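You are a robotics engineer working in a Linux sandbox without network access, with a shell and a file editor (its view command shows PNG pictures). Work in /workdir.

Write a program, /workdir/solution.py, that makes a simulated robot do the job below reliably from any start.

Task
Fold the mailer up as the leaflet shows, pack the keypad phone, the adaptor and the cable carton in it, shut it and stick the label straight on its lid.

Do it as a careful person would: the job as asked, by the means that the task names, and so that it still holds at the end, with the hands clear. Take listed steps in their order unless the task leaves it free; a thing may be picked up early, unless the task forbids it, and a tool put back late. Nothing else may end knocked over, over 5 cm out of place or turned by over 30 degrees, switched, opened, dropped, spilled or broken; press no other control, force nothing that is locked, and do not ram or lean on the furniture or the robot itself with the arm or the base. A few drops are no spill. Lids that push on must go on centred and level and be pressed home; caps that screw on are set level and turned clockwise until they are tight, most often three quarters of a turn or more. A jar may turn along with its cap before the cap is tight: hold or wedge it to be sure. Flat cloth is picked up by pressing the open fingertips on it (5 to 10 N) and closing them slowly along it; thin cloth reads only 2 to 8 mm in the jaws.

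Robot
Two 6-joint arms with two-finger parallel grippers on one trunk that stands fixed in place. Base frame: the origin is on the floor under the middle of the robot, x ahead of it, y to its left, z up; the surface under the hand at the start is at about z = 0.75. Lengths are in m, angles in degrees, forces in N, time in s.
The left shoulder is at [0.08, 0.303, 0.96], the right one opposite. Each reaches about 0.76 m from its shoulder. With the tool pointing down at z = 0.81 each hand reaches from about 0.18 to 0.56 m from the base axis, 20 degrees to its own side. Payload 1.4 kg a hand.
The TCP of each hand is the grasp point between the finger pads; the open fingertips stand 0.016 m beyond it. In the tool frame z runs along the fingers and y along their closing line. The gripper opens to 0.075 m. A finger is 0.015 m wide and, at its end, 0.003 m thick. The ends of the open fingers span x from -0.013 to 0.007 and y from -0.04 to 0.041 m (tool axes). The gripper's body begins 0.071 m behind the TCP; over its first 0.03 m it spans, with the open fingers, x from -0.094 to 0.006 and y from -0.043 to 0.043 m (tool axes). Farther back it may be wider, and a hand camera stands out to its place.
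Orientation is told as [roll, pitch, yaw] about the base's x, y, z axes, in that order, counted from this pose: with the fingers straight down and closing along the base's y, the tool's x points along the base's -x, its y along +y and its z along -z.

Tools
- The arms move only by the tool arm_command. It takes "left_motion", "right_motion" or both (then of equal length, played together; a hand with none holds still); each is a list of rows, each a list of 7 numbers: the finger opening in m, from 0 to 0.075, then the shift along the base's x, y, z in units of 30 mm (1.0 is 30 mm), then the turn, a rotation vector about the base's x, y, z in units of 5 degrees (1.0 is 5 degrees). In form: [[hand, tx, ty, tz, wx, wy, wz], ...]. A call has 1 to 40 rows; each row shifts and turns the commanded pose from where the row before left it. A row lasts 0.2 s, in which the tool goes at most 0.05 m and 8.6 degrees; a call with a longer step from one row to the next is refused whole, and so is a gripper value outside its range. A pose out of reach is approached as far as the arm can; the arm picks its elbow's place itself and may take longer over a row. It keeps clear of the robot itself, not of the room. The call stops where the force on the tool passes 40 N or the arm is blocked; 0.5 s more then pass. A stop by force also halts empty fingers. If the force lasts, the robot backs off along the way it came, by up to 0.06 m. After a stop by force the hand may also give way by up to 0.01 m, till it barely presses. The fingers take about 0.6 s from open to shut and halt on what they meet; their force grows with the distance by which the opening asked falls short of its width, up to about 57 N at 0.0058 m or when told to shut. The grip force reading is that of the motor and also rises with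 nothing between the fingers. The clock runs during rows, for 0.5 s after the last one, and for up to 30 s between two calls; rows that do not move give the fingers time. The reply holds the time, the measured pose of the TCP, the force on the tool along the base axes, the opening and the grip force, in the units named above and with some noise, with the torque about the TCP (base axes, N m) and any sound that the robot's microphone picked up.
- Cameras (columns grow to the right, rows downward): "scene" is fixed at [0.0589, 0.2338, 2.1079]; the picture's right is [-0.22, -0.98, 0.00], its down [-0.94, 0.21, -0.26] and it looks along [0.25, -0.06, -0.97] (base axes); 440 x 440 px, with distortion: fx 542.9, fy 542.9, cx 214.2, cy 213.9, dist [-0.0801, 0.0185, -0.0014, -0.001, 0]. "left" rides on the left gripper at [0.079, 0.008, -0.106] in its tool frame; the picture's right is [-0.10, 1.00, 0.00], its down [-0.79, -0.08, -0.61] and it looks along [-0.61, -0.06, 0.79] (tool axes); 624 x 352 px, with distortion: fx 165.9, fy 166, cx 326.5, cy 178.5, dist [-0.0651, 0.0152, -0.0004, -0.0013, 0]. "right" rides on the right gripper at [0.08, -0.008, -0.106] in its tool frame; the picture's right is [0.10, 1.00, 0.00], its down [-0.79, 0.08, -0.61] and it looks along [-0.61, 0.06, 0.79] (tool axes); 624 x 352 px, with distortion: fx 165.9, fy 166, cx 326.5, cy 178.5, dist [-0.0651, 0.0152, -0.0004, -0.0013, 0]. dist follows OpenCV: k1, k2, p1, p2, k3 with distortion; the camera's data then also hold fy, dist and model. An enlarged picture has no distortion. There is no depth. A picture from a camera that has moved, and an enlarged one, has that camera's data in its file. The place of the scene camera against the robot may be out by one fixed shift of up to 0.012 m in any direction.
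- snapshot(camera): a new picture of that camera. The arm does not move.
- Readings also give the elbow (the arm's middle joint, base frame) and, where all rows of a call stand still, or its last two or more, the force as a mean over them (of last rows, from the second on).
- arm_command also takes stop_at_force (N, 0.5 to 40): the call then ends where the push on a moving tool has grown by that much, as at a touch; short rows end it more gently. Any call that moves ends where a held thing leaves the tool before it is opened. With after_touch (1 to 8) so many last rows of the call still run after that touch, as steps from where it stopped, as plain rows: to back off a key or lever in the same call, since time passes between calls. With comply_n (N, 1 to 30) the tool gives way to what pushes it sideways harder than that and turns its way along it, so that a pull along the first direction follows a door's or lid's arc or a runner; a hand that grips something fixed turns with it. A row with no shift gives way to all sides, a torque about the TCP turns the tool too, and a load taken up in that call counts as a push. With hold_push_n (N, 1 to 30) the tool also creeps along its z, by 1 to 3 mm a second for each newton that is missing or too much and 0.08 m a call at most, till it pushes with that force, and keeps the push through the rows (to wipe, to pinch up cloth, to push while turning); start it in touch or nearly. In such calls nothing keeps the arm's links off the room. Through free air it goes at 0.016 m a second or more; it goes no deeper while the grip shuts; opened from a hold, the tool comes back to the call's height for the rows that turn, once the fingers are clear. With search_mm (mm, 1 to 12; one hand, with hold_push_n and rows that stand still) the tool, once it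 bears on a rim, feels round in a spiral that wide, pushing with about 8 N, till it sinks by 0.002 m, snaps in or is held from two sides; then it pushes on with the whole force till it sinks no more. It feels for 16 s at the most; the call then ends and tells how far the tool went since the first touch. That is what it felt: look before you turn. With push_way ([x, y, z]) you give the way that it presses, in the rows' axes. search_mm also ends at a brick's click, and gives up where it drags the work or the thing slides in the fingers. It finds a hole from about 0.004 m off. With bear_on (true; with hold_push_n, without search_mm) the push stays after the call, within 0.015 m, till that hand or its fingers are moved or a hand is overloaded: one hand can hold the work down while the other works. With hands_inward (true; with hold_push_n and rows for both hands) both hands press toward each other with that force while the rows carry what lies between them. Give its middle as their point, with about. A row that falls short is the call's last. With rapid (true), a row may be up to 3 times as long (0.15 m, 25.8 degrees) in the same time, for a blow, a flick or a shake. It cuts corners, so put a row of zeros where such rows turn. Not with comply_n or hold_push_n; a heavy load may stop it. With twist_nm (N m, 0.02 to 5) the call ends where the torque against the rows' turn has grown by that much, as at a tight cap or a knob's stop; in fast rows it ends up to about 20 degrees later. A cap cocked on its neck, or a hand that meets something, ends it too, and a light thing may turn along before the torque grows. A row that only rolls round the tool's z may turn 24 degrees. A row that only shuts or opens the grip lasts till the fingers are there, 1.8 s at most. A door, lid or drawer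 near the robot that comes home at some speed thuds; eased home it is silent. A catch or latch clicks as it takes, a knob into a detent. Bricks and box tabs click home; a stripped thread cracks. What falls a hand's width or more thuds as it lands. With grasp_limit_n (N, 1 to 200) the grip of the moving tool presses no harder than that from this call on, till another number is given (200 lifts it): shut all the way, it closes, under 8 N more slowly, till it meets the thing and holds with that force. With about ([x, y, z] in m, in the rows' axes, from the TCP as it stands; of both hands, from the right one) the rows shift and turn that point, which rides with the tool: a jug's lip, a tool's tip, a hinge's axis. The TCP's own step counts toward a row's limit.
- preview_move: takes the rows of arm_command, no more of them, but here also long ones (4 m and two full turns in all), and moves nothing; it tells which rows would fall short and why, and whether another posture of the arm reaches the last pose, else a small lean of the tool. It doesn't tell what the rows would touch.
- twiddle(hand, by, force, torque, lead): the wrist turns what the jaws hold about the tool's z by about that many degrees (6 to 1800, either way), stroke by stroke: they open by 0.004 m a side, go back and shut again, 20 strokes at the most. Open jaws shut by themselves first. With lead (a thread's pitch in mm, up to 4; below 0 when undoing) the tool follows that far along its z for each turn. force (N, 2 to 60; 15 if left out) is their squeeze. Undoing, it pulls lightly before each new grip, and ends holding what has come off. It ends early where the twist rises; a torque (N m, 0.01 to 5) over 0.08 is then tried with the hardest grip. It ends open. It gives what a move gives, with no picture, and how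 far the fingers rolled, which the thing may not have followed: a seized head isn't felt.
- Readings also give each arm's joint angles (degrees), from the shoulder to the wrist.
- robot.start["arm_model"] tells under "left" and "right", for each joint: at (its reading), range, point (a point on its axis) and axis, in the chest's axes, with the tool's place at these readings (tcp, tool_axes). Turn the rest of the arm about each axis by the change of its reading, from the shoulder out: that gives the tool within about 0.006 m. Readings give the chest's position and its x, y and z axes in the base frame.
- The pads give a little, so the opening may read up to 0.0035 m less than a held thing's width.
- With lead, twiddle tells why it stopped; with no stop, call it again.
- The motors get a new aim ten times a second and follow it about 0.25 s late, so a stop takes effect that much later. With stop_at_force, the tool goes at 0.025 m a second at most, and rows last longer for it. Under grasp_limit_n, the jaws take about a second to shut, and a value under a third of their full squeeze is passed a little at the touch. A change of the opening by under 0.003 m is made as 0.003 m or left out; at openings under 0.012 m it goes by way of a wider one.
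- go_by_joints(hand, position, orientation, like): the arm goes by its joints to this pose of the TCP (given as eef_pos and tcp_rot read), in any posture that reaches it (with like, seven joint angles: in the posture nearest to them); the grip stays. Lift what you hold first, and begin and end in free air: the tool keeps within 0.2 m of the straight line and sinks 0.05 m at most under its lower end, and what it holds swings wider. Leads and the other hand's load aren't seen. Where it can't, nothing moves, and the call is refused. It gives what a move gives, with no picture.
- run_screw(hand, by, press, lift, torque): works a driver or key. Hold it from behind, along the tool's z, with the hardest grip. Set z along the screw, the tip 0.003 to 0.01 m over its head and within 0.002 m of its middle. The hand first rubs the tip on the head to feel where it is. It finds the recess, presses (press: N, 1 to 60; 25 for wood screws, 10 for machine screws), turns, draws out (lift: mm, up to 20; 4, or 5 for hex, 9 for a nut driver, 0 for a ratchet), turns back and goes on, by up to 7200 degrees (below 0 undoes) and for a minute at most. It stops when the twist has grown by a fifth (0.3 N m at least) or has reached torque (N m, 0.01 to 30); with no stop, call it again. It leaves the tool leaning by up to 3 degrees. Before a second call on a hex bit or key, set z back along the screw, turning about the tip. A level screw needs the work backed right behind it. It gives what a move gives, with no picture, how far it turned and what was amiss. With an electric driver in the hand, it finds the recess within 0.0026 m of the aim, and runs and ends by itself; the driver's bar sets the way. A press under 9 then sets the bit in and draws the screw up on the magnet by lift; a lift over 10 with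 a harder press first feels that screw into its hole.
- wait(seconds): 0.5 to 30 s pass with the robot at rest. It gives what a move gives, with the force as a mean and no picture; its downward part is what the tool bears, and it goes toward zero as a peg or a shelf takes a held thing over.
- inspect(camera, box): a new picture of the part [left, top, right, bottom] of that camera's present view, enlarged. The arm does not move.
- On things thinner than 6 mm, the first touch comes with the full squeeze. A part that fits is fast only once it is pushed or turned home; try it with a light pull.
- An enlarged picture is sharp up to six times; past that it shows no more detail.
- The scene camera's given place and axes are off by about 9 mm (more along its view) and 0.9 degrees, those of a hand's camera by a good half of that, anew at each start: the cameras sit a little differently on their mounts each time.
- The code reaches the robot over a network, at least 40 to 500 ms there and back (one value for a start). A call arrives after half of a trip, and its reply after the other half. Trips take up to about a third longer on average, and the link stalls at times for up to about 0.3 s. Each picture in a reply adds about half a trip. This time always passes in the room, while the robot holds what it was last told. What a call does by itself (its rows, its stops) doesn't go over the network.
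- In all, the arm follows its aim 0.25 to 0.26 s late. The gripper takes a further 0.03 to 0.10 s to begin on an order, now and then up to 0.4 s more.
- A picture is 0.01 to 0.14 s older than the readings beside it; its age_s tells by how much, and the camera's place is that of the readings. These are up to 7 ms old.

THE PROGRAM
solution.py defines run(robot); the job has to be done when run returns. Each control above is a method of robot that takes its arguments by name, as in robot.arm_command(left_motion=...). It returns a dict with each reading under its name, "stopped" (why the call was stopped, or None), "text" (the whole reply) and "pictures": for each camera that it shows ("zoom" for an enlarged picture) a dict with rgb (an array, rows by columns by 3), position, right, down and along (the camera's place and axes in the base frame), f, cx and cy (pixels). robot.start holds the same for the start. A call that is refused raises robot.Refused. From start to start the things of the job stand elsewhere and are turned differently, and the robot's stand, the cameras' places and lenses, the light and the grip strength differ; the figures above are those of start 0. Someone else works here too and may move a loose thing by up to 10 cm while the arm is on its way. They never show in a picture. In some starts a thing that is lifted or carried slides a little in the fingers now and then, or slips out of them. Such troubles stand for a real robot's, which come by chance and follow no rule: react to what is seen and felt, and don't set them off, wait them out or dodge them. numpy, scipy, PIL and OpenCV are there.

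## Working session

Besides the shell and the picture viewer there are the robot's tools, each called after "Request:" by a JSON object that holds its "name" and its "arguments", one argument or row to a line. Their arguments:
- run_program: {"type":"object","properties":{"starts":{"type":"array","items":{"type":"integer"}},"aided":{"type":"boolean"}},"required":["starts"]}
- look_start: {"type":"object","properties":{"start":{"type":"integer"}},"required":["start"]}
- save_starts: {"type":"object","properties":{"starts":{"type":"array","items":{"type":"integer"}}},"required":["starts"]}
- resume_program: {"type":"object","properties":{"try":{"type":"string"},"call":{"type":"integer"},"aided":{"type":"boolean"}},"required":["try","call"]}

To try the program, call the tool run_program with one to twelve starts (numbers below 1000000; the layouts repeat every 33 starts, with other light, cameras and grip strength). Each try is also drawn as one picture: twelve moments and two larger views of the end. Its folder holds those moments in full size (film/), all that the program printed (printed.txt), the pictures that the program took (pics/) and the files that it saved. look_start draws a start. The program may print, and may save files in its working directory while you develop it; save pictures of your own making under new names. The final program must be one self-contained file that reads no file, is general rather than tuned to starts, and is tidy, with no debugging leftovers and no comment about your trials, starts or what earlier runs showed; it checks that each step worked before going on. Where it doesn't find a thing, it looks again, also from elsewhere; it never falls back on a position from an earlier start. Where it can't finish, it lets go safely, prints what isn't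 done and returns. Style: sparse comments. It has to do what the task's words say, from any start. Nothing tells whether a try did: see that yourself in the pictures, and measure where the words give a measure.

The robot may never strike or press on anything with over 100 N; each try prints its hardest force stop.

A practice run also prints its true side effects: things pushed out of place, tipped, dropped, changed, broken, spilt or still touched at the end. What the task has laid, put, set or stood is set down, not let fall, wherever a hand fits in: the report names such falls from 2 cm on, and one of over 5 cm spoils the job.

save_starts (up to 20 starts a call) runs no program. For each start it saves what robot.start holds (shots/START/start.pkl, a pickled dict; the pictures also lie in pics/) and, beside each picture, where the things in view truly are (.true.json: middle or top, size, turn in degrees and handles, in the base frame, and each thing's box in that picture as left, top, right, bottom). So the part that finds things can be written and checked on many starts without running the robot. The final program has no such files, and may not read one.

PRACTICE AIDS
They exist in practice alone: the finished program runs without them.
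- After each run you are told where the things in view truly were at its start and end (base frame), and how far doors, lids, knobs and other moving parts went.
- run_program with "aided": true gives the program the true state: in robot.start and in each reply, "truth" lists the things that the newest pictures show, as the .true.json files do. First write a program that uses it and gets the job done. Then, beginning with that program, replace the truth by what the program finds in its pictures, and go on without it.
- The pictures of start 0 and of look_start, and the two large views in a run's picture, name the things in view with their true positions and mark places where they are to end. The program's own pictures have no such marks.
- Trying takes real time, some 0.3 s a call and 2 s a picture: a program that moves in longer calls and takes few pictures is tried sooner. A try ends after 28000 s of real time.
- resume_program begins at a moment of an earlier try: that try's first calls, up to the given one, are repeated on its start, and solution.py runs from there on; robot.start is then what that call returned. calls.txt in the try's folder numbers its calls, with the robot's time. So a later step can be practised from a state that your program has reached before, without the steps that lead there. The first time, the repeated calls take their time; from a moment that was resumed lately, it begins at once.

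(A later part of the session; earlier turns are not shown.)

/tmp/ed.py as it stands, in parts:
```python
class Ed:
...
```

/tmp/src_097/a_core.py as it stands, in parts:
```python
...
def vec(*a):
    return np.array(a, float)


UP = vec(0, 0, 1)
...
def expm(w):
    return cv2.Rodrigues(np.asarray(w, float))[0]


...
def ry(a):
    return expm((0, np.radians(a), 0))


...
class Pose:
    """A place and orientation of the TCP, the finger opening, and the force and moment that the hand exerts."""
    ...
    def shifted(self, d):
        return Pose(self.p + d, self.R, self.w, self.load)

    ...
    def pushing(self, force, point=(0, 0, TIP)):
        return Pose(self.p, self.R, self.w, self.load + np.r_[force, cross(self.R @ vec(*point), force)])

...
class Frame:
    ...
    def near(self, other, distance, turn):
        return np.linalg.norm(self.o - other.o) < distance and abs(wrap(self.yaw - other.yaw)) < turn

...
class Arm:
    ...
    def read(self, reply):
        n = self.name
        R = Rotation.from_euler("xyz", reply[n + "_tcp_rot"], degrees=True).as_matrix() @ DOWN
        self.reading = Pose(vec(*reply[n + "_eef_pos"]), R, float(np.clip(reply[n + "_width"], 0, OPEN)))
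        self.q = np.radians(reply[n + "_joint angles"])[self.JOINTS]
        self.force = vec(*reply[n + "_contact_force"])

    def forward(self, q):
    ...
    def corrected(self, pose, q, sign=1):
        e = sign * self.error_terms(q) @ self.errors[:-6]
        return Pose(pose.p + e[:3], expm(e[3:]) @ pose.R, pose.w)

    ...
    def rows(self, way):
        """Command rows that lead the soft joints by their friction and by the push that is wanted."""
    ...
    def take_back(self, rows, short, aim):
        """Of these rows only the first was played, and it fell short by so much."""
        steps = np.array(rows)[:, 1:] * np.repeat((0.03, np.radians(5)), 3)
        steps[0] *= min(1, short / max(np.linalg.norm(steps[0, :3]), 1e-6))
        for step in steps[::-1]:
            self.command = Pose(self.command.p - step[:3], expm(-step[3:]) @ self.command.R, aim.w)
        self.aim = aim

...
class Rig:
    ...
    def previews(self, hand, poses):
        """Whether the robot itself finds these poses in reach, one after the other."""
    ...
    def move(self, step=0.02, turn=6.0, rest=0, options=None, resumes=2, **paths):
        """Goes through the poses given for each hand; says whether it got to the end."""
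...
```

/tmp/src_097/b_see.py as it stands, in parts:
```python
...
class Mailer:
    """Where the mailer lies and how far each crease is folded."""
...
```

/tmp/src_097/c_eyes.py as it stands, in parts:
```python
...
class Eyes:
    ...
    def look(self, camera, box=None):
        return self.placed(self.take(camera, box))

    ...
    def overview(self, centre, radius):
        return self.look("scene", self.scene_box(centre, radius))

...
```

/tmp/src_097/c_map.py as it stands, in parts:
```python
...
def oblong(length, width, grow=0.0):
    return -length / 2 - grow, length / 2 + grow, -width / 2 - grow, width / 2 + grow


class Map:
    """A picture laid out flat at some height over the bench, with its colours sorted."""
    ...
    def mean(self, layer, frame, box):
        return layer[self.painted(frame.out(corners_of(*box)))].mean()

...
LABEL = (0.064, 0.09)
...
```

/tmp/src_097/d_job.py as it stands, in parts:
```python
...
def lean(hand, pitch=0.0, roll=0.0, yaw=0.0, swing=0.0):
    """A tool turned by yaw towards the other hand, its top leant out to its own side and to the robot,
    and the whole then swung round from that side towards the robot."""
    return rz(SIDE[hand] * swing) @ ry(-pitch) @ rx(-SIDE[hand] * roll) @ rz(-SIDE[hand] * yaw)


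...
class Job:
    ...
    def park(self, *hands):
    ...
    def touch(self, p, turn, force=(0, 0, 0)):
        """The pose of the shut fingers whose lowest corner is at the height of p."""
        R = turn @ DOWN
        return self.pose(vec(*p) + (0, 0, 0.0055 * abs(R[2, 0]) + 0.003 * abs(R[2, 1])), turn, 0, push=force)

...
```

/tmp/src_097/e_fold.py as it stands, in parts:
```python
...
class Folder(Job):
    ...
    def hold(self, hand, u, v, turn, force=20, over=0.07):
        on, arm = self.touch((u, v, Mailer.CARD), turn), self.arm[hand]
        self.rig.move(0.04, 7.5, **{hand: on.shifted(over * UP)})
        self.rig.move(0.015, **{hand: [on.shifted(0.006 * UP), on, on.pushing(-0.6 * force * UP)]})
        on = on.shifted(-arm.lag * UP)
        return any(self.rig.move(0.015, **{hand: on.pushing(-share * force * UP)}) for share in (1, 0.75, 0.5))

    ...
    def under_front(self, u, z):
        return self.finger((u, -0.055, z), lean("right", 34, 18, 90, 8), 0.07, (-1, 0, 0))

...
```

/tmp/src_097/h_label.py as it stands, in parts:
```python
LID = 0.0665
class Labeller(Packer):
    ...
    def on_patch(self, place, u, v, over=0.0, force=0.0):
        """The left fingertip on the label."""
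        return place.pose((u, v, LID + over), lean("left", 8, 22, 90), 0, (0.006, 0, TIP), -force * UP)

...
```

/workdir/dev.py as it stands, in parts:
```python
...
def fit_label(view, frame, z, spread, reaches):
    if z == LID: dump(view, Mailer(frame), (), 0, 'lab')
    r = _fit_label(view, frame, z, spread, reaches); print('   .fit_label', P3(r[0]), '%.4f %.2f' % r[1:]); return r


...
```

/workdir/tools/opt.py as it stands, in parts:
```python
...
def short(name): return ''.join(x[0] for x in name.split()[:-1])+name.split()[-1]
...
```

```bash
cd /workdir && cat > /tmp/e1.py <<'EOF'
exec(open('/workdir/tools/ed.py').read())
r=Ed('src/e_fold.py')
r('''        move(0.04, 7.5, right=self.under_front(-0.128, 0.05))
        self.hold("left", 0.088, 0.07, lean("left", -3, 42, 90))
''','''        self.hold("left", 0.088, 0.07, lean("left", -3, 42, 90))
        move(0.04, 7.5, right=self.under_front(-0.128, 0.05))
''')
r('''        on, arm = self.touch((u, v, Mailer.CARD), turn), self.arm[hand]
        self.rig.move(0.04, 7.5, **{hand: on.shifted(over * UP)})
''','''        """Presses the blank down there, with the hand more upright where the robot's deck is in the way."""
        arm, poses = self.arm[hand], [self.touch((u, v, Mailer.CARD), ry(less) @ turn) for less in (0, 7, 14, 21)]
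        on = next((on for on in poses if self.rig.previews(hand, [on.shifted(over * UP), on, on.pushing(-force * UP)])), poses[0])
        self.rig.move(0.04, 7.5, **{hand: on.shifted(over * UP)})
''')
r=Ed('src/a_core.py')
r('''            pose = arm.corrected(pose, q, -1)
            rows.append([float(pose.w)''','''            J = arm.forward(q)[2]
            lead = J @ (J.T @ pose.load / arm.STIFFNESS)
            pose = arm.corrected(Pose(pose.p + lead[:3], expm(lead[3:]) @ pose.R, pose.w), q, -1)
            rows.append([float(pose.w)''')
r('''                row = i + int(short[2])
                for h, way in ways.items():
                    missed = h == short[1]
                    self.arm[h].take_back(rows[h][row - 1:], missed * float(short[3] or 0), way[min(row, len(way) - 1) - missed])
                return False
''','''                row, by = i + int(short[2]), float(short[3] or 0)
                goes_on = bool(resumes) and 0 < by < 0.015 and row < len(ways[short[1]]) - 1
                for h, way in ways.items():
                    missed = h == short[1]
                    self.arm[h].take_back(rows[h][row - 1:], missed * by, way[min(row, len(way) - 1) - (missed and not goes_on)])
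                remaining = {h: way[min(row + 1, len(way) - 1):] for h, way in ways.items()}
                return goes_on and self.move(step, turn, rest, options, resumes - 1, **remaining)
''')
r=Ed('src/h_label.py')
r('''    def see_label(self, near):
        """The label's frame on the lid, if it is seen there."""
        view = self.eyes.overview(near.o + LID * UP, 0.14)
        frame, _, share = fit_label(view, near, LID, vec(0.015, 0.015, 1e-4, 1e-4, 1e-4, 0.15), (24, 14, 8, 4, 3))
        top = Map(view, frame.o, 0.06, 0.002, LID)
        return frame if share > 0.4 and top.mean(top.plain - top.dark, frame, oblong(*LABEL)) > 0.4 else None
''','''    def lid_views(self, near):
        yield self.eyes.overview(near.o + LID * UP, 0.14)
        self.rig.move(0.04, 7.5, left=self.on_patch(near, 0.013, 0.036, 0.08))
        view = self.eyes.look("left", (170, 37, 482, 213))
        self.park("left")
        yield view

    def see_label(self, near):
        """The label's frame on the lid, if it is seen there, from above or else by the left hand."""
        for view in self.lid_views(near):
            frame, _, share = fit_label(view, near, LID, vec(0.015, 0.015, 1e-4, 1e-4, 1e-4, 0.15), (24, 14, 8, 4, 3))
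            top = Map(view, frame.o, 0.06, 0.002, LID)
            if share > 0.4 and top.mean(top.plain - top.dark, frame, oblong(*LABEL)) > 0.4:
                return frame
        return None
''')
EOF
python /tmp/e1.py && cat dev.py && cat src/c_eyes.py && grep -h "pack" runs/09[567]_start*/log.txt | grep -i "plan" | head -40
```

```text
# ---------------- development only ----------------
import base64, pickle, zlib, traceback
import time, builtins
np.set_printoptions(precision=3, suppress=True, linewidth=200)
_log = open('log.txt', 'w')


def print(*a, **k):
    builtins.print(*a, **k, file=_log, flush=True)


Top = Job
while Top.__subclasses__(): Top = Top.__subclasses__()[0]


def freeze(o):
    if isinstance(o, Job): return ('@', 'Job', freeze(vars(o) | {'relief': None}))
    if isinstance(o, Spy): return ('@spy',)
    if isinstance(o, dict): return {k: freeze(v) for k, v in o.items() if k not in ('pictures', 'truth', 'text')}
    if isinstance(o, list): return [freeze(v) for v in o]
    if type(o).__name__ in ('Rig', 'Arm', 'Pose', 'Frame', 'Eyes', 'View', 'Mailer', 'Job', 'Thing', 'Room', 'Map'):
        d = {k: v for k, v in vars(o).items() if not (type(o).__name__ == 'Eyes' and k == 'rig') and k not in ('log', 'hue')}
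        if 'relief' in d: d['relief'] = None
        if 'rgb' in d: d['rgb'] = None
        if type(o).__name__ == 'Map': d = {k: d[k] for k in ('x', 'y', 'cell')}
        return ('@', type(o).__name__, freeze(d))
    return o


def thaw(o, spy):
    if isinstance(o, tuple) and len(o) and isinstance(o[0], str) and o[0] == '@spy': return spy
    if isinstance(o, tuple) and len(o) and isinstance(o[0], str) and o[0] == '@':
        x = object.__new__(Top if o[1] == "Job" else globals()[o[1]]); vars(x).update(thaw(o[2], spy))
        if o[1] == 'Pose' and 'push' in vars(x): x.load = np.r_[x.push, cross(TIP * x.R[:, 2], x.push)]
        return x
    if isinstance(o, dict): return {k: thaw(v, spy) for k, v in o.items()}
    if isinstance(o, list): return [thaw(v, spy) for v in o]
    return o


class Spy:
    def __init__(s, robot):
        s.r = robot; s.start = robot.start; s.Refused = robot.Refused; s.n = 0; s.parts = {}; s.seen = []; s.note(robot.start)
        s.job = None; s.fmax = 0

    def note(s, r):
        s.clock = r.get('clock') or getattr(s, 'clock', 0)
        for t in r.get('truth') or []: s.parts[t['name']] = t
        if r.get('truth'): s.seen = [t['name'] for t in r['truth']]

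    def __getattr__(s, name):
        f = getattr(s.r, name)

        def call(**k):
            r = f(**k); s.n += 1; s.note(r)
            if r['stopped']: print('  [%d] STOP' % s.n, r['stopped'][:200], r.get('left_contact_force'), r.get('right_contact_force'))
            for l in r['text'].split('\n'):
                if name == 'arm_command' and l.strip() and not l.startswith(('clock', 'left_', 'right_', 'chest', 'left joints', 'right joints', 'stops so far', 'stopped in')): print('  [%d] >>' % s.n, l[:220])
            return r
        return call


SPY = None
ONLY = []


def ckpt(name):
    pickle.dump((SPY.n, freeze(SPY.job), SPY.parts), open('ck_%s.pkl' % name, 'wb')); print('== ckpt', name, 'call', SPY.n)


def say(tag='', *hands):
    s, j = SPY, SPY.job
    f = j.mailer.frame; out = '%d %s' % (s.n, tag)
    for h in hands:
        a = j.rig.arm[h]
        out += ' %s%s F%s w%.0f' % (h[0].upper(), np.round(f.into(a.actual.point()) * 1000).astype(int), np.round(a.force @ f.R).astype(int), a.reading.w * 1000) + (' g%.0f' % j.rig.reply[h + '_grasp_force'] if j.rig.reply[h + '_grasp_force'] > 2 and a.reading.w > .001 else '')
    if 'mailer' in s.parts:
        m = s.parts['mailer']
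        out += ' m%s %.0f' % (np.round(f.into(m['centre']) * 1000).astype(int), wrap(m['yaw'] + 90 - f.yaw)) + (' t%.0f' % m['tilt'] if m['tilt'] else '')
        out += ' ' + ' '.join('%s=%.0f' % (''.join(x[0] for x in n.split()[1:]) + ('g' if 'wing' in n else ''), s.parts[n]['now']) for n in sorted(s.seen) if 'now' in s.parts[n] and abs(s.parts[n]['now']) > 1.4 and (not ONLY or any(o in n for o in ONLY)))
    print(out.replace('[ ', '[').replace('[ ', '[').replace('   ', ' ').replace('  ', ' '))


def zoom(c=(0, 0, 0.03), r=0.17):
    return SPY.job.eyes.overview(SPY.job.mailer.frame.out(c), r)


def begin(robot):
    global SPY
    SPY = Spy(robot)
    if STATE:
        SPY.n, frozen, parts = pickle.loads(zlib.decompress(base64.b64decode(STATE)))
        SPY.parts = parts | SPY.parts
        SPY.job = thaw(frozen, SPY); SPY.job.eyes.rig = SPY.job.rig; SPY.job.arm = SPY.job.rig.arm
        if not hasattr(SPY.job.eyes, 'tones'): SPY.job.eyes.tones = {c: View(p).tone() for c, p in robot.start['pictures'].items()}
    else:
        SPY.job = Top(SPY)
    return SPY.job


def cheat(gauge=(0.010, -0.002)):
    m = SPY.parts['mailer']; j = SPY.job
    j.mailer = Mailer(Frame(m['centre'][0] - gauge[0], m['centre'][1] - gauge[1], wrap(m['yaw'] + 90)), j.mailer.folds)


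import sys
QUIET = [False]
_move = Rig.move


def _logged(self, *a, **k):
    ok = _move(self, *a, **k)
    f = sys._getframe(1)
    while f.f_code.co_name in ('nudge', '<lambda>', 'go', '<genexpr>'): f = f.f_back
    if not QUIET[0] and f.f_code.co_name not in ('park', 'calibrate'):
        say('%s+%d' % (f.f_code.co_name[:9], f.f_lineno - f.f_code.co_firstlineno), *[h for h in HANDS if h in k])
    return ok


Rig.move = _logged


_track = Job.track


def _tracked(self, *a, **k):
    r = _track(self, *a, **k); f = self.frame
    print('   track', np.round(f.o[:2] * 1000), '%.1f' % f.yaw, {n: round(self.mailer.folds[n]) for n in a}, r); say('seen')
    return r


Job.track = _tracked


def watch(cls, name, show=None):
    f = getattr(cls, name)

    def g(self, *a, **k):
        r = f(self, *a, **k)
        print('   .%s' % name, *(show(self, r, *a) if show else [r])); return r
    setattr(cls, name, g)


def true_of(name, frame=None):
    t = SPY.parts.get(name)
    if not t: return '-'
    m = SPY.parts['mailer']; f = SPY.job.frame
    if frame == 'box':
        F = Frame(*m['centre'][:2], m['yaw'] + 90); return '%s %.0f t%.0f' % (np.round(F.into(t['centre']) * 1000).astype(int), wrap(t['yaw'] + 90 - F.yaw), t['tilt'])
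    return '%s %.0f t%.0f' % (np.round(frame.into(t['centre']) * 1000).astype(int), wrap(t['yaw'] + 90 - frame.yaw, 180), t['tilt'])


def P3(f): return '(%.3f %.3f %.0f)' % tuple(f.place if isinstance(f, Frame) else f)


watch(Job, 'find_blank', lambda j, r: [P3(j.frame), true_of('mailer', j.frame)])
watch(Job, 'calibrate', lambda j, r, *a: [np.round(r, 1), P3(j.frame), true_of('mailer', j.frame)])
watch(Job, 'measure', lambda j, r, *a: ['%.2f' % r[0], P3(r[1].frame), 'err', true_of('mailer', r[1].frame), {n: round(float(r[1].folds[n]), 1) for n in ('back', 'lid', *a[0])}, [SPY.parts.get('mailer %s' % n, {}).get('now') for n in ('back wall', 'lid', 'front wall')]])
watch(Job, 'see_folds', lambda j, r, *a: ['%s %d/%.0f' % (n, j.mailer.folds[n], now(n.replace('wing', 'lid wing').replace('tuck', 'tuck flap'))) for n in a])
watch(Thing, 'in_place')
watch(Rig, 'previews')
_cover = Relief.cover
MEAS = []


def dump(view, mailer, names, span, kind='meas'):
    d = {k: v for k, v in vars(view).items() if k not in ('log', 'hue', 'rgb')}
    pickle.dump((SPY.n, cv2.imencode('.png', view.rgb[..., ::-1])[1], d, SPY.job.eyes.tones['scene'], mailer.frame.place, dict(mailer.folds), names, span, dict(SPY.parts)),
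                open('%s_%03d.pkl' % (kind, SPY.n), 'wb'))


def _covered(relief, mailer, names, span):
    if SPY.n not in MEAS: MEAS.append(SPY.n); dump(relief.view, SPY.job.mailer, names, span)
    return _cover(relief, mailer, names, span)


Relief.cover = _covered


_fit_label = fit_label


def fit_label(view, frame, z, spread, reaches):
    if z == LID: dump(view, Mailer(frame), (), 0, 'lab')
    r = _fit_label(view, frame, z, spread, reaches); print('   .fit_label', P3(r[0]), '%.4f %.2f' % r[1:]); return r


watch(Room, 'plan', lambda j, r, *a: ['%.1f' % r[0], *map(P3, r[1].values()), [t.name for t in r[3]], 'edge %.3f' % j.edge])
watch(Thing, 'search', lambda t, r, *a: [t.name, a[3], '%.2f' % r[0], P3(r[1]), true_of(t.name, r[1])])
watch(Packer, 'pick', lambda j, r, t, *a: [r, t.name, a, 'w%.0f' % (1000 * j.arm['left'].reading.w)])
watch(Packer, 'set_down', lambda j, r, t, *a: [r, t.name, true_of(t.name, 'box')])
for _n in ('scoop_front', 'raise_side', 'roll_side', 'carry', 'travel', 'draw'): watch(Worker, _n)
watch(Packer, 'pack', lambda j, r, t: [t.name, true_of(t.name, 'box')])
watch(Folder, 'pry_front', lambda j, r, u: [r, u])
watch(Job, 'see_front', lambda j, r: [r, now('front wall')])
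watch(Folder, 'front_stands', lambda j, r, h: [r, now('front wall'), j.ear_shift])
watch(Arm, 'rejoin', lambda a, r: [a.name])
_park = Job.park
PARKED = []


def _parked(self, *hands):
    away = [h for h in hands if np.linalg.norm(self.arm[h].aim.p - PARK[h]) > 0.002]
    _park(self, *hands)
    if away: print('   ~park', *('%s%s' % (h[0], np.round(self.arm[h].lag * 1000).astype(int)) for h in away))


Job.park = _parked
watch(Labeller, 'find_label', lambda j, r: [P3(j.label), true_of('label', j.label)])
watch(Labeller, 'pinch_label', lambda j, r: [r, P3(j.label), true_of('label', j.label), j.squeeze('right'), j.arm['right'].reading.w])
watch(Labeller, 'peel_label', lambda j, r, z: [r, true_of('label', j.label), j.squeeze('right')])
watch(Labeller, 'see_label', lambda j, r, z: [r and (np.round(j.frame.into(r.o) * 1000), '%.1f' % wrap(r.yaw - j.frame.yaw)), true_of('label', 'box')])
watch(Labeller, 'press_label', lambda j, r, *z: [true_of('label', 'box')])


def now(n): return SPY.parts.get('mailer ' + n, {}).get('now', np.nan)


FAILED = {
    'fold_ends': lambda: now('back wall') < 60 or now('front wall') < 25,
    'fold_left_ears': lambda: min(now('left back ear'), now('left front ear')) < 80,
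    'fold_right_ears': lambda: min(now('right back ear'), now('right front ear')) < 80,
    'fold_left_side': lambda: now('left outer wall') < 85,
    'fold_right_side': lambda: now('right outer wall') < 85,
    'shut': lambda: now('lid') < 70,
}


def steps(robot, first=None, last=None):
    j = begin(robot)
    if STATE and j.room and j.mailer.folds['back']: j.track()
    t0 = time.time(); names = [s.__name__ for s in j.steps()]; res = 'all steps'
    for step in j.steps()[names.index(first) if first else 0:names.index(last) + 1 if last else None]:
        try: step()
        except Exception:
            print('#### FAIL', step.__name__, traceback.format_exc()[-700:]); res = 'exception in ' + step.__name__; break
        print('####', step.__name__, 'call', SPY.n, 't=%.0f' % SPY.clock, 'real %.0f' % (time.time() - t0)); say('####'); ckpt(step.__name__)
        if FAILED.get(step.__name__, bool)(): print('#### ABORT', step.__name__); res = 'bad after ' + step.__name__; break
    builtins.print(res)
    if res != 'all steps':
        try: j.stand_clear()
        except Exception: print('#### extra', traceback.format_exc()[-500:])
    return j


def about(view_pivot, pivot, axes):
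    """The shifts and turns about one pivot that unit moves along and about these axes make at another."""
    return np.block([[axes, np.cross(axes.T, view_pivot - pivot).T], [np.zeros((3, 3)), axes]])


class Eyes:
    """The three cameras, with what has been learnt of their errors and those of the arms."""

    SCENE_SPREAD = vec(0.008, 0.008, 0.012, 0.015, 0.015, 0.015)
    FINGER_TIPS = np.array([(0.006, -0.039, TIP), (0.006, 0.039, TIP)])

    def __init__(self, rig):
        self.rig = rig
        self.scene_error = np.zeros(6)
        self.scene = View(rig.robot.start["pictures"]["scene"])
        self.tones = {camera: View(picture).tone() for camera, picture in rig.robot.start["pictures"].items()}

    def take(self, camera, box=None):
        """A picture as the robot gives it, with the state of the arm that carries the camera."""
        if box is None:
            picture = self.rig.robot.snapshot(camera=camera)["pictures"][camera]
        else:
            picture = self.rig.robot.inspect(camera=camera, box=[int(b) for b in box])["pictures"]["zoom"]
        view, arm = View(picture, self.tones[camera]), self.rig.arm.get(camera)
        return camera, view, arm and arm.reading, arm and arm.error_terms(arm.q)

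    def placed(self, shot):
        camera, view, tool, terms = shot
        if camera == "scene":
            return view.moved(self.scene_error, view.o)
        errors = self.rig.arm[camera].errors
        mount = np.r_[tool.R @ errors[-6:-3], tool.R @ errors[-3:]]
        return view.moved(mount, view.o).moved(terms @ errors[:-6], tool.p)

    def look(self, camera, box=None):
        return self.placed(self.take(camera, box))

    def scene_box(self, centre, radius):
        view = self.scene.moved(self.scene_error, self.scene.o)
        half = min(radius * view.f[0] / ((centre - view.o) @ view.R[:, 2]), view.size.min() / 2 - 1)
        middle = np.clip(view.project(centre), half, view.size - 1 - half)
        return [*(middle - half), *(middle + half)]

    def overview(self, centre, radius):
        return self.look("scene", self.scene_box(centre, radius))

    def finger_tips(self, shots):
        """The pixels of the two open fingertips: the peaks of what stays dark in all these pictures."""
        _, view, tool, _ = shots[0]
        light, found = np.max([shot[1].rgb[..., 0] for shot in shots], 0).astype(float), []
        expected = view.project(tool.p + self.FINGER_TIPS @ tool.R.T)
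        mm = np.linalg.norm(expected[0] - expected[1]) / 78
        for x, y in expected:
            left, top = int(x - 14 * mm), int(y - 14 * mm)
            patch = cv2.GaussianBlur(light[top:int(y + 22 * mm), left:int(x + 14 * mm)], (0, 0), 0.8)
            dark = patch < 0.55 * np.median(patch[:int(6 * mm)])
            count, labels, stats, _ = cv2.connectedComponentsWithStats(dark.astype(np.uint8))
            if count < 2:
                return None
            ys, xs = np.nonzero(labels == 1 + stats[1:, cv2.CC_STAT_AREA].argmax())
            found.append((left + xs[ys < ys.min() + mm].mean(), top + ys.min() - 0.5))
        shift = np.array(found) - expected
        return np.array(found) if (abs(shift[0] - shift[1]) < (7 * mm, 2.5 * mm)).all() else None

    def calibrate(self, shots, tips, mailer):
        """Fits the errors of arms and cameras, and the blank's place, to pictures of the flat blank."""
        n = len(Arm.MEAN)
        part = {"left": slice(0, n), "right": slice(n, 2 * n), "scene": slice(2 * n, 2 * n + 6)}
        spread = np.r_[Arm.SPREAD, Arm.SPREAD, self.SCENE_SPREAD, 0.1, 0.1, 0.5]
        mean = np.r_[Arm.MEAN, Arm.MEAN, np.zeros(9)]
        sightings = [self.first_sight(shot, mailer) for shot in shots]
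        for _ in range(3):
            now = np.r_[self.rig.arm["left"].errors, self.rig.arm["right"].errors, self.scene_error, 0, 0, 0]
            blocks = []
            for shot, (seen, pivot, covariance) in ((a, b) for a, b in zip(shots, sightings) if b):
                camera, view, tool, terms = shot
                placed, frame, A = self.placed(shot), mailer.frame, np.zeros((6, len(now)))
                turn = frame.R @ seen.R @ placed.R.T
                y = np.r_[frame.out(seen.o) - pivot - turn @ (placed.o - pivot), logm(turn)]
                A[:, -3:] = -about(pivot, frame.o, np.eye(3))[:, [0, 1, 5]]
                if camera == "scene":
                    A[:, part[camera]] = about(pivot, placed.o, np.eye(3))
                else:
                    A[:, part[camera]] = np.c_[terms, about(pivot, placed.o, tool.R)]
                root = np.linalg.inv(np.linalg.cholesky(covariance + np.diag([0.0008] * 3 + [0.003] * 3) ** 2))
                blocks.append((root @ A, root @ y))
            for shot, px in tips:
                camera, view, tool, _ = shot
                errors, A = self.rig.arm[camera].errors[-6:], np.zeros((4, len(now)))

                def shown(e):
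                    mounted = view.moved(np.r_[tool.R @ e[:3], tool.R @ e[3:]], view.o)
                    return mounted.project(tool.p + self.FINGER_TIPS @ tool.R.T).ravel() / (0.003 * view.f[0])

                A[:, part[camera].stop - 6:part[camera].stop] = np.transpose(
                    [(shown(errors + d) - shown(errors)) / 1e-5 for d in 1e-5 * np.eye(6)])
                blocks.append((A, px.ravel() / (0.003 * view.f[0]) - shown(errors)))
            weights = np.ones(len(blocks))
            for _ in range(4):
                step = np.linalg.lstsq(np.vstack([np.diag(1 / spread)] + [w * A for w, (A, _) in zip(weights, blocks)]),
                                       np.concatenate([(mean - now) / spread] + [w * y for w, (_, y) in zip(weights, blocks)]),
                                       rcond=None)[0]
                misfit = np.array([np.mean((A @ step - y) ** 2) for A, y in blocks])
                weights = 1 / np.sqrt(1 + misfit / 4)
            for hand in HANDS:
                self.rig.arm[hand].errors = (now + step)[part[hand]]
            self.scene_error = (now + step)[part["scene"]]
            mailer = mailer.varied(step[-3:])
        return mailer, misfit

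    def first_sight(self, shot, mailer):
        """The camera's pose in the blank's frame, as this picture alone gives it."""
        camera, _, tool, _ = shot
        view = self.placed(shot)
        pivot = mailer.frame.o if camera == "scene" else tool.p
        score, near = search_blank(view, mailer.frame)
        x, covariance, share = fit_outline(lambda x: ([view.moved(x, pivot)], near),
                                           vec(0.02, 0.02, 0.02, 0.1, 0.1, 0.1), (16, 12, 8, 5, 3, 3))
        if share < 0.3:
            return None
        seen = view.moved(x, pivot)
        seen.o, seen.R = near.frame.into(seen.o), near.frame.R.T @ seen.R
        return seen, pivot, covariance
```

```bash
cd /workdir && cat src/c_map.py; grep -n "def fit_label" -A22 src/*.py | head -60
```

```text
def corners_of(u0, u1, v0, v1, z=0.0):
    return np.array([(u0, v0, z), (u1, v0, z), (u1, v1, z), (u0, v1, z)])


def oblong(length, width, grow=0.0):
    return -length / 2 - grow, length / 2 + grow, -width / 2 - grow, width / 2 + grow


class Map:
    """A picture laid out flat at some height over the bench, with its colours sorted."""

    def __init__(self, view, centre, radius, cell, z=0.0):
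        steps = cell * np.arange(-int(radius / cell), int(radius / cell) + 1)
        self.x, self.y = np.meshgrid(centre[0] + steps, centre[1] + steps, indexing="ij")
        px = view.project(np.dstack([self.x, self.y, np.full_like(self.x, BENCH + z)]))
        hue = view.sample(view.hue, px)
        self.cell, self.seen = cell, view.shows(px)
        self.slant = (centre[:2] - view.o[:2]) / (view.o[2] - BENCH)
        self.light = view.sample(view.log, px)[..., 1]
        self.warm = ramp(hue[..., 1] - hue[..., 0], 0.26, 0.44) * self.seen
        self.green = ramp(hue[..., 0], 0.05, 0.13) * ramp(hue.sum(2), -0.12, -0.02) * self.seen
        self.red = cv2.blur(hue[..., 0] + 0.48 * hue[..., 1], (3, 3)) < -0.035
        self.wood = (hue[..., 1] - hue[..., 0] > 0.56) & self.seen
        self.cold = (1 - self.warm) * self.seen
        self.plain = self.cold * (1 - self.green)
        self.white = self.plain * ramp(self.light, -0.05, 0.15)
        self.dark = self.plain * ramp(self.light, 0.25, 0.05)

    def cells(self, P):
        return (np.asarray(P)[..., :2] - (self.x[0, 0], self.y[0, 0])) / self.cell

    def painted(self, *polygons):
        mask = np.zeros(self.x.shape, np.uint8)
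        for corners in polygons:
            cv2.fillPoly(mask, [np.round(self.cells(corners)[:, ::-1] * 8).astype(np.int32)], 1, shift=3)
        return mask > 0

    def mean(self, layer, frame, box):
        return layer[self.painted(frame.out(corners_of(*box)))].mean()

    def match(self, parts, yaws, height=0.0):
        """The frame in which these (layer, box, box to leave out) of this height fit best, and their mean fit."""
        smear = np.outer((-0.5, 0, 0.5), height * self.slant)
        n = int((max(np.hypot(*corners_of(*box)[:, :2].T).max() for _, box, _ in parts) + smear.max()) / self.cell) + 1
        grid, best = self.cell * np.moveaxis(np.mgrid[-n:n + 1, -n:n + 1], 0, 2) + smear[:, None, None], (-1.0,)
        for yaw in yaws:
            u, v = np.moveaxis(grid @ rz(yaw)[:2, :2], 3, 0)

            def inside(u0, u1, v0, v1):
                return ramp(np.min([u - u0, u1 - u, v - v0, v1 - v], 0).max(0), -self.cell / 2, self.cell / 2)

            score = 0
            for layer, box, hole in parts:
                kernel = inside(*box) - (inside(*hole) if hole else 0)
                score += cv2.filter2D(layer.astype(np.float32), -1, kernel / kernel.sum(), borderType=cv2.BORDER_CONSTANT)
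            peak = np.unravel_index(score.argmax(), score.shape)
            best = max(best, (score[peak] / len(parts), self.x[peak], self.y[peak], yaw))
        return best[0], Frame(*best[1:])


class Thing:
    """One of the things to pack: its body's size, its colour, the least fit that tells it, and the length of its pins."""

    def __init__(self, name, size, colour, least, pins=0.0):
        self.name, self.colour, self.least, self.pins = name, colour, least, pins
        self.length, self.width, self.height = size
        self.frame, self.doubts, self.missed = None, 0, []

    def box(self, grow=0.0):
        u0, u1, v0, v1 = oblong(self.length, self.width, grow)
        return u0, u1 + self.pins, v0, v1

    def fingers(self):
        return oblong(0.04, self.width + 0.044)

    def match(self, top, yaws, colour, others=()):
        body = oblong(self.length, self.width)
        taken = top.painted(*(other.frame.out(corners_of(*other.box(0.003))) for other in others if other.frame))
        return top.match([(getattr(top, colour) * ~taken, body, None), (top.warm, oblong(self.length, self.width, 0.014), body)], yaws, self.height)

    def search(self, view, centre, radius, colour, others):
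        """How well the thing fits in at best, and its frame there, which points to the end with the pins."""
        _, rough = self.match(Map(view, centre, radius, 0.004, self.height / 2), range(-90, 90, 10), colour, others)
        top = Map(view, rough.o, 0.1, 0.0015, self.height / 2)
        score, frame = self.match(top, rough.yaw + np.arange(-12, 13, 2), colour, others)
        u, v = (vec(self.length, self.width) + self.height * abs(top.slant @ frame.R[:2, :2])) / 2 + 0.005
        both = [Frame(*frame.o[:2], frame.yaw + turn) for turn in (0, 180)]
        ends = [top.mean(top.warm, f, (u, u + 0.01, -0.013, 0.013)) for f in both]
        free = min(max(ends) if self.pins else min(ends), *(top.mean(top.warm, f, (-u, u, v, v + 0.01)) for f in both))
        return score - 0.2 * (1 - free), both[np.argmin(ends)]

    def in_place(self, view):
        score, frame = self.match(Map(view, self.frame.o, 0.11, 0.003, self.height / 2), self.frame.yaw + np.arange(-24, 25, 6), "cold")
        return score > 0.72 and frame.near(self.frame, 0.022, 15)


def things_to_pack():
    return [Thing("keypad phone", (0.108, 0.047, 0.017), "plain", 0.75), Thing("adaptor", (0.052, 0.038, 0.023), "white", 0.82, 0.02),
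            Thing("cable carton", (0.064, 0.042, 0.018), "green", 0.75)]


LABEL = (0.064, 0.09)
FEEDER_HEIGHT = 0.075
FEEDER = (-0.032, 0.112, -0.061, 0.061)


def search_label(view, centre, radius):
    """The white label with its dark feeder behind it."""
    top, sheet = Map(view, centre, radius, 0.004, FEEDER_HEIGHT), oblong(*LABEL)
    paper = cv2.morphologyEx(top.plain - top.dark, cv2.MORPH_CLOSE, np.ones((3, 3), np.uint8))
    return top.match([(paper, sheet, None), (top.dark, (0.036, 0.1, -0.055, 0.055), None),
                      (1 - paper, oblong(*LABEL, 0.012), sheet)], range(-90, 91, 6))


def fit_label(view, frame, z, spread, reaches):
    """Fits the label's edges; gives its frame, its height, and the share of its edges that was found."""
    corners = corners_of(*oblong(*LABEL))
    s = np.linspace(0.06, 0.94, 16)[:, None]
    edge = np.concatenate([a + s * (b - a) for a, b in zip(corners, np.roll(corners, -1, 0))])
    way = np.repeat(np.roll(corners, -1, 0) - corners, len(s), 0) / 100
    whiteness = view.log[..., 2]

    def shown(x, P=edge):
        return view.project(frame.out(P @ expm(x[3:]).T + x[:3] + (0, 0, z)))

    x = np.zeros(6)
    for reach in reaches:
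        px = shown(x)
        normal = (shown(x, edge + way) - px)[:, ::-1] * (-1, 1)
        normal *= np.sign(((px - px.mean(0)) * normal).sum(1))[:, None] / np.linalg.norm(normal, axis=1)[:, None]
        steps = np.arange(-reach - 2, reach + 2.1, 0.5)
        line = np.exp(view.sample(whiteness, px[:, None] + normal[:, None] * steps[:, None]))
        paper = np.percentile(line[:, :len(steps) // 2], 85)
        drop = (np.minimum(line[:, :-8], paper) - line[:, 8:]) / paper
        strong = (drop > 0.6 * drop.max(1, keepdims=True)) & (drop > 0.15)
        last = drop.shape[1] - 1 - strong[:, ::-1].argmax(1)
        near = strong & (np.arange(drop.shape[1]) > last[:, None] - 10)
        found = near.any(1)
        offset = (near * drop) @ steps[4:-4] / np.maximum((near * drop).sum(1), 1e-6)
        seen = px + normal * offset[:, None]

        def misses(x):
            return np.r_[((shown(x) - seen) * normal).sum(1) * found, 2 * x / spread]

        x = least_squares(misses, x, x_scale=spread, loss="cauchy", f_scale=max(1.0, reach / 6)).x
    share = (found & (abs(misses(x)[:-6]) < 1.5)).mean()
    return Frame(*frame.out(x[:3])[:2], frame.yaw + np.degrees(x[5])), z + x[2], share
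src/c_map.py:117:def fit_label(view, frame, z, spread, reaches):
src/c_map.py-118-    """Fits the label's edges; gives its frame, its height, and the share of its edges that was found."""
src/c_map.py-119-    corners = corners_of(*oblong(*LABEL))
src/c_map.py-120-    s = np.linspace(0.06, 0.94, 16)[:, None]
src/c_map.py-121-    edge = np.concatenate([a + s * (b - a) for a, b in zip(corners, np.roll(corners, -1, 0))])
src/c_map.py-122-    way = np.repeat(np.roll(corners, -1, 0) - corners, len(s), 0) / 100
src/c_map.py-123-    whiteness = view.log[..., 2]
src/c_map.py-124-
src/c_map.py-125-    def shown(x, P=edge):
src/c_map.py-126-        return view.project(frame.out(P @ expm(x[3:]).T + x[:3] + (0, 0, z)))
src/c_map.py-127-
src/c_map.py-128-    x = np.zeros(6)
src/c_map.py-129-    for reach in reaches:
src/c_map.py-130-        px = shown(x)
src/c_map.py-131-        normal = (shown(x, edge + way) - px)[:, ::-1] * (-1, 1)
src/c_map.py-132-        normal *= np.sign(((px - px.mean(0)) * normal).sum(1))[:, None] / np.linalg.norm(normal, axis=1)[:, None]
src/c_map.py-133-        steps = np.arange(-reach - 2, reach + 2.1, 0.5)
src/c_map.py-134-        line = np.exp(view.sample(whiteness, px[:, None] + normal[:, None] * steps[:, None]))
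src/c_map.py-135-        paper = np.percentile(line[:, :len(steps) // 2], 85)
src/c_map.py-136-        drop = (np.minimum(line[:, :-8], paper) - line[:, 8:]) / paper
src/c_map.py-137-        strong = (drop > 0.6 * drop.max(1, keepdims=True)) & (drop > 0.15)
src/c_map.py-138-        last = drop.shape[1] - 1 - strong[:, ::-1].argmax(1)
src/c_map.py-139-        near = strong & (np.arange(drop.shape[1]) > last[:, None] - 10)
```

```bash
cd /workdir && for d in runs/09[567]_start*; do echo -n "$(basename $d) "; grep -h "\.plan" $d/log.txt | head -1 | cut -c10-170; done; echo; grep -h -B3 "\.set_down" runs/097_start1{00,04,09}/log.txt | cut -c1-150 | head -60
```

```text
095_start115 1.4 (0.390 0.010 0) (0.405 0.000 0) (0.405 0.000 0) (0.405 0.000 0) (0.405 0.000 0) (0.390 0.060 5) [] edge 0.278
095_start117 9.8 (0.390 0.010 10) (0.405 0.030 5) (0.405 0.030 5) (0.405 0.060 5) (0.405 0.060 5) (0.405 0.060 5) ['keypad phone', 'adaptor', 'cable carton'] edge 0.273
095_start122 22.8 (0.385 0.080 20) (0.400 0.110 10) (0.415 0.060 10) (0.390 0.180 5) (0.400 0.080 5) (0.400 0.080 5) ['keypad phone', 'cable carton'] edge 0.213
095_start123 68.6 (0.375 0.090 10) (0.400 0.110 10) (0.400 0.110 10) (0.385 0.140 0) (0.400 0.020 5) (0.370 0.060 5) [] edge 0.273
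095_start124 8.0 (0.400 0.010 0) (0.420 0.020 0) (0.420 0.020 0) (0.410 0.100 5) (0.400 0.060 5) (0.400 0.060 5) ['keypad phone', 'cable carton'] edge 0.193
095_start126 17.2 (0.370 -0.030 10) (0.400 0.020 5) (0.420 -0.030 10) (0.410 0.100 0) (0.400 0.060 5) (0.400 0.060 5) ['cable carton'] edge 0.183
095_start128 22.1 (0.390 0.090 15) (0.400 0.110 10) (0.415 0.080 5) (0.390 0.180 0) (0.400 0.070 5) (0.400 0.070 5) ['keypad phone', 'adaptor'] edge 0.208
095_start129 6.1 (0.400 0.030 0) (0.400 0.030 0) (0.400 0.030 0) (0.400 0.030 0) (0.400 0.030 0) (0.390 0.060 5) ['keypad phone', 'cable carton'] edge 0.283
095_start130 76.5 (0.365 0.090 20) (0.400 0.110 10) (0.420 0.080 0) (0.390 0.180 10) (0.405 0.030 5) (0.390 0.110 5) ['keypad phone', 'cable carton'] edge 0.173
095_start17 5.2 (0.405 0.060 5) (0.405 0.060 5) (0.405 0.060 5) (0.405 0.060 5) (0.405 0.060 5) (0.405 0.060 5) ['adaptor'] edge 0.318
095_start2 6.0 (0.385 -0.010 15) (0.400 0.010 10) (0.400 0.010 10) (0.405 0.060 5) (0.405 0.060 5) (0.405 0.060 5) ['keypad phone'] edge 0.283
095_start4 45.0 (0.365 0.030 20) (0.400 0.060 10) (0.395 0.050 10) (0.400 0.180 5) (0.400 0.060 5) (0.400 0.060 5) ['keypad phone', 'adaptor', 'cable carton'] edge 0.173
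096_start123 68.6 (0.375 0.090 10) (0.400 0.110 10) (0.400 0.110 10) (0.385 0.140 0) (0.400 0.020 5) (0.370 0.060 5) [] edge 0.273
096_start132 096_start138 1.7 (0.380 0.020 0) (0.395 0.020 0) (0.395 0.020 0) (0.395 0.020 0) (0.395 0.020 0) (0.390 0.060 5) [] edge 0.278
096_start141 9.7 (0.405 0.050 0) (0.405 0.080 5) (0.405 0.080 5) (0.400 0.160 5) (0.400 0.060 5) (0.400 0.060 5) ['keypad phone', 'cable carton'] edge 0.238
096_start143 11.2 (0.405 0.060 5) (0.420 0.110 10) (0.420 0.110 10) (0.440 0.180 10) (0.405 0.070 10) (0.405 0.070 10) ['keypad phone'] edge 0.223
096_start145 6.7 (0.370 0.050 0) (0.385 0.020 0) (0.385 0.020 0) (0.395 0.160 0) (0.400 0.060 5) (0.400 0.060 5) [] edge 0.228
096_start146 34.2 (0.370 0.050 0) (0.385 0.050 0) (0.385 0.010 -5) (0.385 0.100 0) (0.400 0.060 5) (0.400 0.060 5) [] edge 0.228
096_start151 8.4 (0.375 0.000 15) (0.405 0.020 10) (0.405 0.020 10) (0.405 0.070 5) (0.405 0.070 5) (0.405 0.070 5) ['keypad phone', 'cable carton'] edge 0.223
096_start152 1.5 (0.410 0.030 0) (0.410 0.030 0) (0.410 0.030 0) (0.405 0.060 5) (0.405 0.060 5) (0.405 0.060 5) [] edge 0.328
096_start153 11.7 (0.390 -0.010 0) (0.405 0.030 10) (0.405 0.030 10) (0.405 0.110 5) (0.400 0.060 5) (0.400 0.060 5) ['keypad phone', 'adaptor'] edge 0.233
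096_start160 5.0 (0.400 0.070 5) (0.400 0.050 0) (0.400 0.050 0) (0.400 0.050 0) (0.400 0.050 0) (0.390 0.070 5) ['keypad phone'] edge 0.328
096_start4 45.2 (0.365 0.030 20) (0.400 0.060 10) (0.395 0.050 10) (0.400 0.180 5) (0.400 0.060 5) (0.400 0.060 5) ['keypad phone', 'adaptor', 'cable carton'] edge 0.173
097_start100 13.7 (0.380 0.070 15) (0.385 0.050 0) (0.385 0.050 0) (0.385 0.120 0) (0.400 0.060 5) (0.400 0.060 5) ['keypad phone', 'adaptor'] edge 0.223
097_start104 41.6 (0.370 0.060 5) (0.400 0.080 5) (0.405 0.060 0) (0.410 0.180 0) (0.400 0.080 5) (0.400 0.080 5) ['cable carton'] edge 0.173
097_start109 9.7 (0.400 0.010 10) (0.400 0.010 10) (0.400 0.010 10) (0.400 0.060 5) (0.400 0.060 5) (0.400 0.060 5) ['keypad phone', 'adaptor', 'cable carton'] edge 0.273
097_start113 44.1 (0.370 0.050 0) (0.385 0.050 0) (0.385 0.020 -5) (0.385 0.170 0) (0.395 0.060 5) (0.395 0.060 5) [] edge 0.238
097_start118 8.4 (0.375 -0.020 15) (0.405 0.020 10) (0.405 0.020 10) (0.405 0.070 5) (0.405 0.070 5) (0.405 0.070 5) ['keypad phone', 'cable carton'] edge 0.233
097_start123 68.6 (0.375 0.090 10) (0.400 0.110 10) (0.400 0.110 10) (0.385 0.140 0) (0.400 0.020 5) (0.370 0.060 5) [] edge 0.273
097_start124 7.9 (0.400 0.000 0) (0.420 0.020 0) (0.420 0.020 0) (0.410 0.100 5) (0.400 0.060 5) (0.400 0.060 5) ['keypad phone', 'cable carton'] edge 0.193
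097_start125 11.8 (0.370 0.050 0) (0.395 0.070 5) (0.395 0.070 5) (0.395 0.160 0) (0.400 0.060 5) (0.400 0.060 5) ['keypad phone', 'adaptor'] edge 0.178
097_start132 196.7 (0.370 0.090 10) (0.400 0.110 10) (0.390 0.120 0) (0.395 0.180 0) (0.400 0.100 5) (0.370 0.120 5) [] edge 0.223
097_start134 6.0 (0.385 -0.010 15) (0.400 0.000 5) (0.400 0.000 5) (0.405 0.060 5) (0.405 0.060 5) (0.405 0.060 5) ['keypad phone'] edge 0.283
097_start143 10.6 (0.405 0.060 5) (0.420 0.110 10) (0.420 0.110 10) (0.440 0.180 10) (0.410 0.060 10) (0.410 0.060 10) ['keypad phone'] edge 0.223
097_start153 11.6 (0.390 -0.010 0) (0.405 0.030 10) (0.405 0.030 10) (0.405 0.110 5) (0.400 0.060 5) (0.400 0.060 5) ['keypad phone', 'adaptor'] edge 0.233

41 set_down+4 L[197 340 3] F[2 1 0] w47 g21 m[-2 3 1] 1 
42 set_down+7 L[194 339 1] F[1 0 0] w57 m[-2 3 1] 1 
43 set_down+8 L[195 339 61] F[-1 0 -2] w57 m[-2 3 1] 1 
   .set_down True keypad phone [199 337   8] 167 t0
--
65 set_down+4 L[-49 392 7] F[-1 0 5] w37 g24 m[-2 3 1] 1 
66 set_down+7 L[-55 393 3] F[-1 -1 0] w47 m[-2 3 1] 1 
67 set_down+8 L[-55 394 65] F[0 -1 0] w47 m[-2 3 1] 1 
   .set_down True adaptor [-56 389  11] -179 t0
--
401 set_down+4 L[7 -2 15] F[-1 0 3] w46 g21 m[1 2 1] -1 bw=89 fw=89 lbe=90 lfe=90 liw=98 low=90 lwt=82 rbe=90 riw=96 row=90
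402 set_down+7 L[7 -1 15] F[1 -1 0] w56 m[-2 3 2] 0 bw=89 fw=89 lbe=90 lfe=90 liw=98 low=90 lwt=82 rbe=90 riw=96 row=90
403 set_down+8 L[-10 1 98] F[0 0 -1] w57 m[-4 3 1] 0 bw=89 fw=89 lfe=90 liw=98 llwg=6 low=90 lwt=82 rwt=83
   .set_down True keypad phone [ 8  0 11] 90 t0
--
428 set_down+4 L[13 -32 24] F[0 0 3] w38 g25 m[2 2 1] -0 bw=89 fw=89 liw=98 rbe=90 rfe=90 riw=96 row=90 rwt=83
429 set_down+7 L[12 -28 24] F[0 0 0] w47 m[2 2 1] -0 bw=89 fw=89 liw=98 lwt=82 rbe=90 rfe=90 riw=96 row=90 rwt=83
430 set_down+8 L[0 -30 95] F[1 -1 -1] w47 m[2 2 1] -0 bw=89 fw=89 rbe=90 rfe=90 riw=96 row=90 rwt=83
   .set_down True adaptor [  4 -31  31] 177 t0
--
455 set_down+4 L[6 30 25] F[-1 -1 4] w41 g23 m[1 2 1] 0 bw=89 fw=89 lbe=90 lfe=90 liw=98 llwg=6 low=90 lwt=82 riw=96
456 set_down+7 L[4 33 24] F[1 -1 -1] w51 m[1 2 1] 0 bw=89 fw=89 lbe=90 lfe=90 liw=98 llwg=6 low=90 lwt=82 riw=96
457 set_down+8 L[-9 32 96] F[0 1 -1] w51 m[1 2 1] 0 bw=89 fw=89 lbe=90 lfe=90 liw=98 llwg=6 low=90 lwt=82
   .set_down True cable carton [ 8 30 29] -1 t0
--
39 set_down+4 L[27 319 5] F[-1 0 4] w41 g20 m[6 3 1] 1 
40 set_down+7 L[27 318 5] F[0 0 0] w51 m[6 3 1] 1 
41 set_down+8 L[26 317 65] F[0 0 -1] w51 m[6 3 1] 1 
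   .set_down True cable carton [ 31 317   9] 17 t0
--
73 set_down+4 L[156 295 0] F[0 0 0] w47 g21 m[6 3 1] 1 
74 set_down+7 L[155 295 1] F[2 0 -1] w57 m[6 3 1] 1 
75 set_down+8 L[158 296 63] F[0 0 -2] w57 m[6 3 1] 1 
   .set_down True keypad phone [161 297   8] 18 t0
--
410 set_down+4 L[7 -2 12] F[0 0 2] w47 g21 m[10 2 1] 0 bw=89 fw=89 lbe=90 lfe=90 liw=98 low=90 lwt=82 rbe=90 riw=97 row=90
411 set_down+7 L[9 -4 13] F[1 0 2] w57 m[8 2 1] 1 bw=89 fw=89 lbe=90 lfe=90 liw=98 low=90 lwt=82 rbe=90 riw=97 row=90
412 set_down+8 L[-10 -1 98] F[0 0 -2] w57 m[2 3 1] 0 bw=89 fw=89 lfe=90 liw=98 low=90 lwt=82 rwt=82
   .set_down True keypad phone [ 8 -4 11] -90 t0
--
438 set_down+4 L[-3 -33 25] F[1 0 0] w38 g23 m[10 2 1] -0 bw=89 fw=89 lfe=90 liw=98 rbe=90 rfe=90 riw=97 row=90 rwt=82
439 set_down+7 L[-4 -34 25] F[0 0 1] w47 m[10 2 1] -0 bw=89 fw=89 lfe=90 liw=98 rbe=90 rfe=90 riw=97 row=90 rwt=82
440 set_down+8 L[-21 -32 91] F[-1 0 -2] w47 m[10 2 1] -0 bw=89 fw=89 rbe=90 rfe=90 riw=97 row=90 rwt=82
   .set_down True adaptor [  6 -34  31] 1 t0
--
465 set_down+4 L[4 31 24] F[0 -1 1] w41 g22 m[10 2 1] 0 bw=89 fw=89 lbe=90 lfe=90 liw=98 low=90 lwt=82 rfe=90 riw=97
466 set_down+7 L[4 30 25] F[0 -1 -1] w51 m[10 2 1] 0 bw=89 fw=89 lbe=90 lfe=90 liw=98 low=90 lwt=82 rfe=90 riw=97
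467 set_down+8 L[-10 30 92] F[0 1 -1] w51 m[10 2 1] 0 bw=89 fw=89 lbe=90 lfe=90 liw=98 low=90 lwt=82
   .set_down True cable carton [ 1 28 29] -2 t0
--
42 set_down+4 L[22 347 5] F[-2 -1 1] w47 g22 m[4 -3 1] 1 
43 set_down+7 L[20 347 4] F[-1 0 1] w57 m[4 -3 1] 1 
44 set_down+8 L[19 347 60] F[-2 0 -2] w57 m[4 -3 1] 1 
   .set_down True keypad phone [ 30 345   8] 163 t0
--
66 set_down+4 L[-97 338 7] F[0 1 3] w37 g22 m[4 -3 1] 1 
67 set_down+7 L[-101 335 5] F[1 0 -1] w47 m[4 -3 1] 1 
68 set_down+8 L[-100 335 63] F[1 1 -2] w47 m[4 -3 1] 1 
   .set_down True adaptor [-102  341   11] 150 t0
--
```

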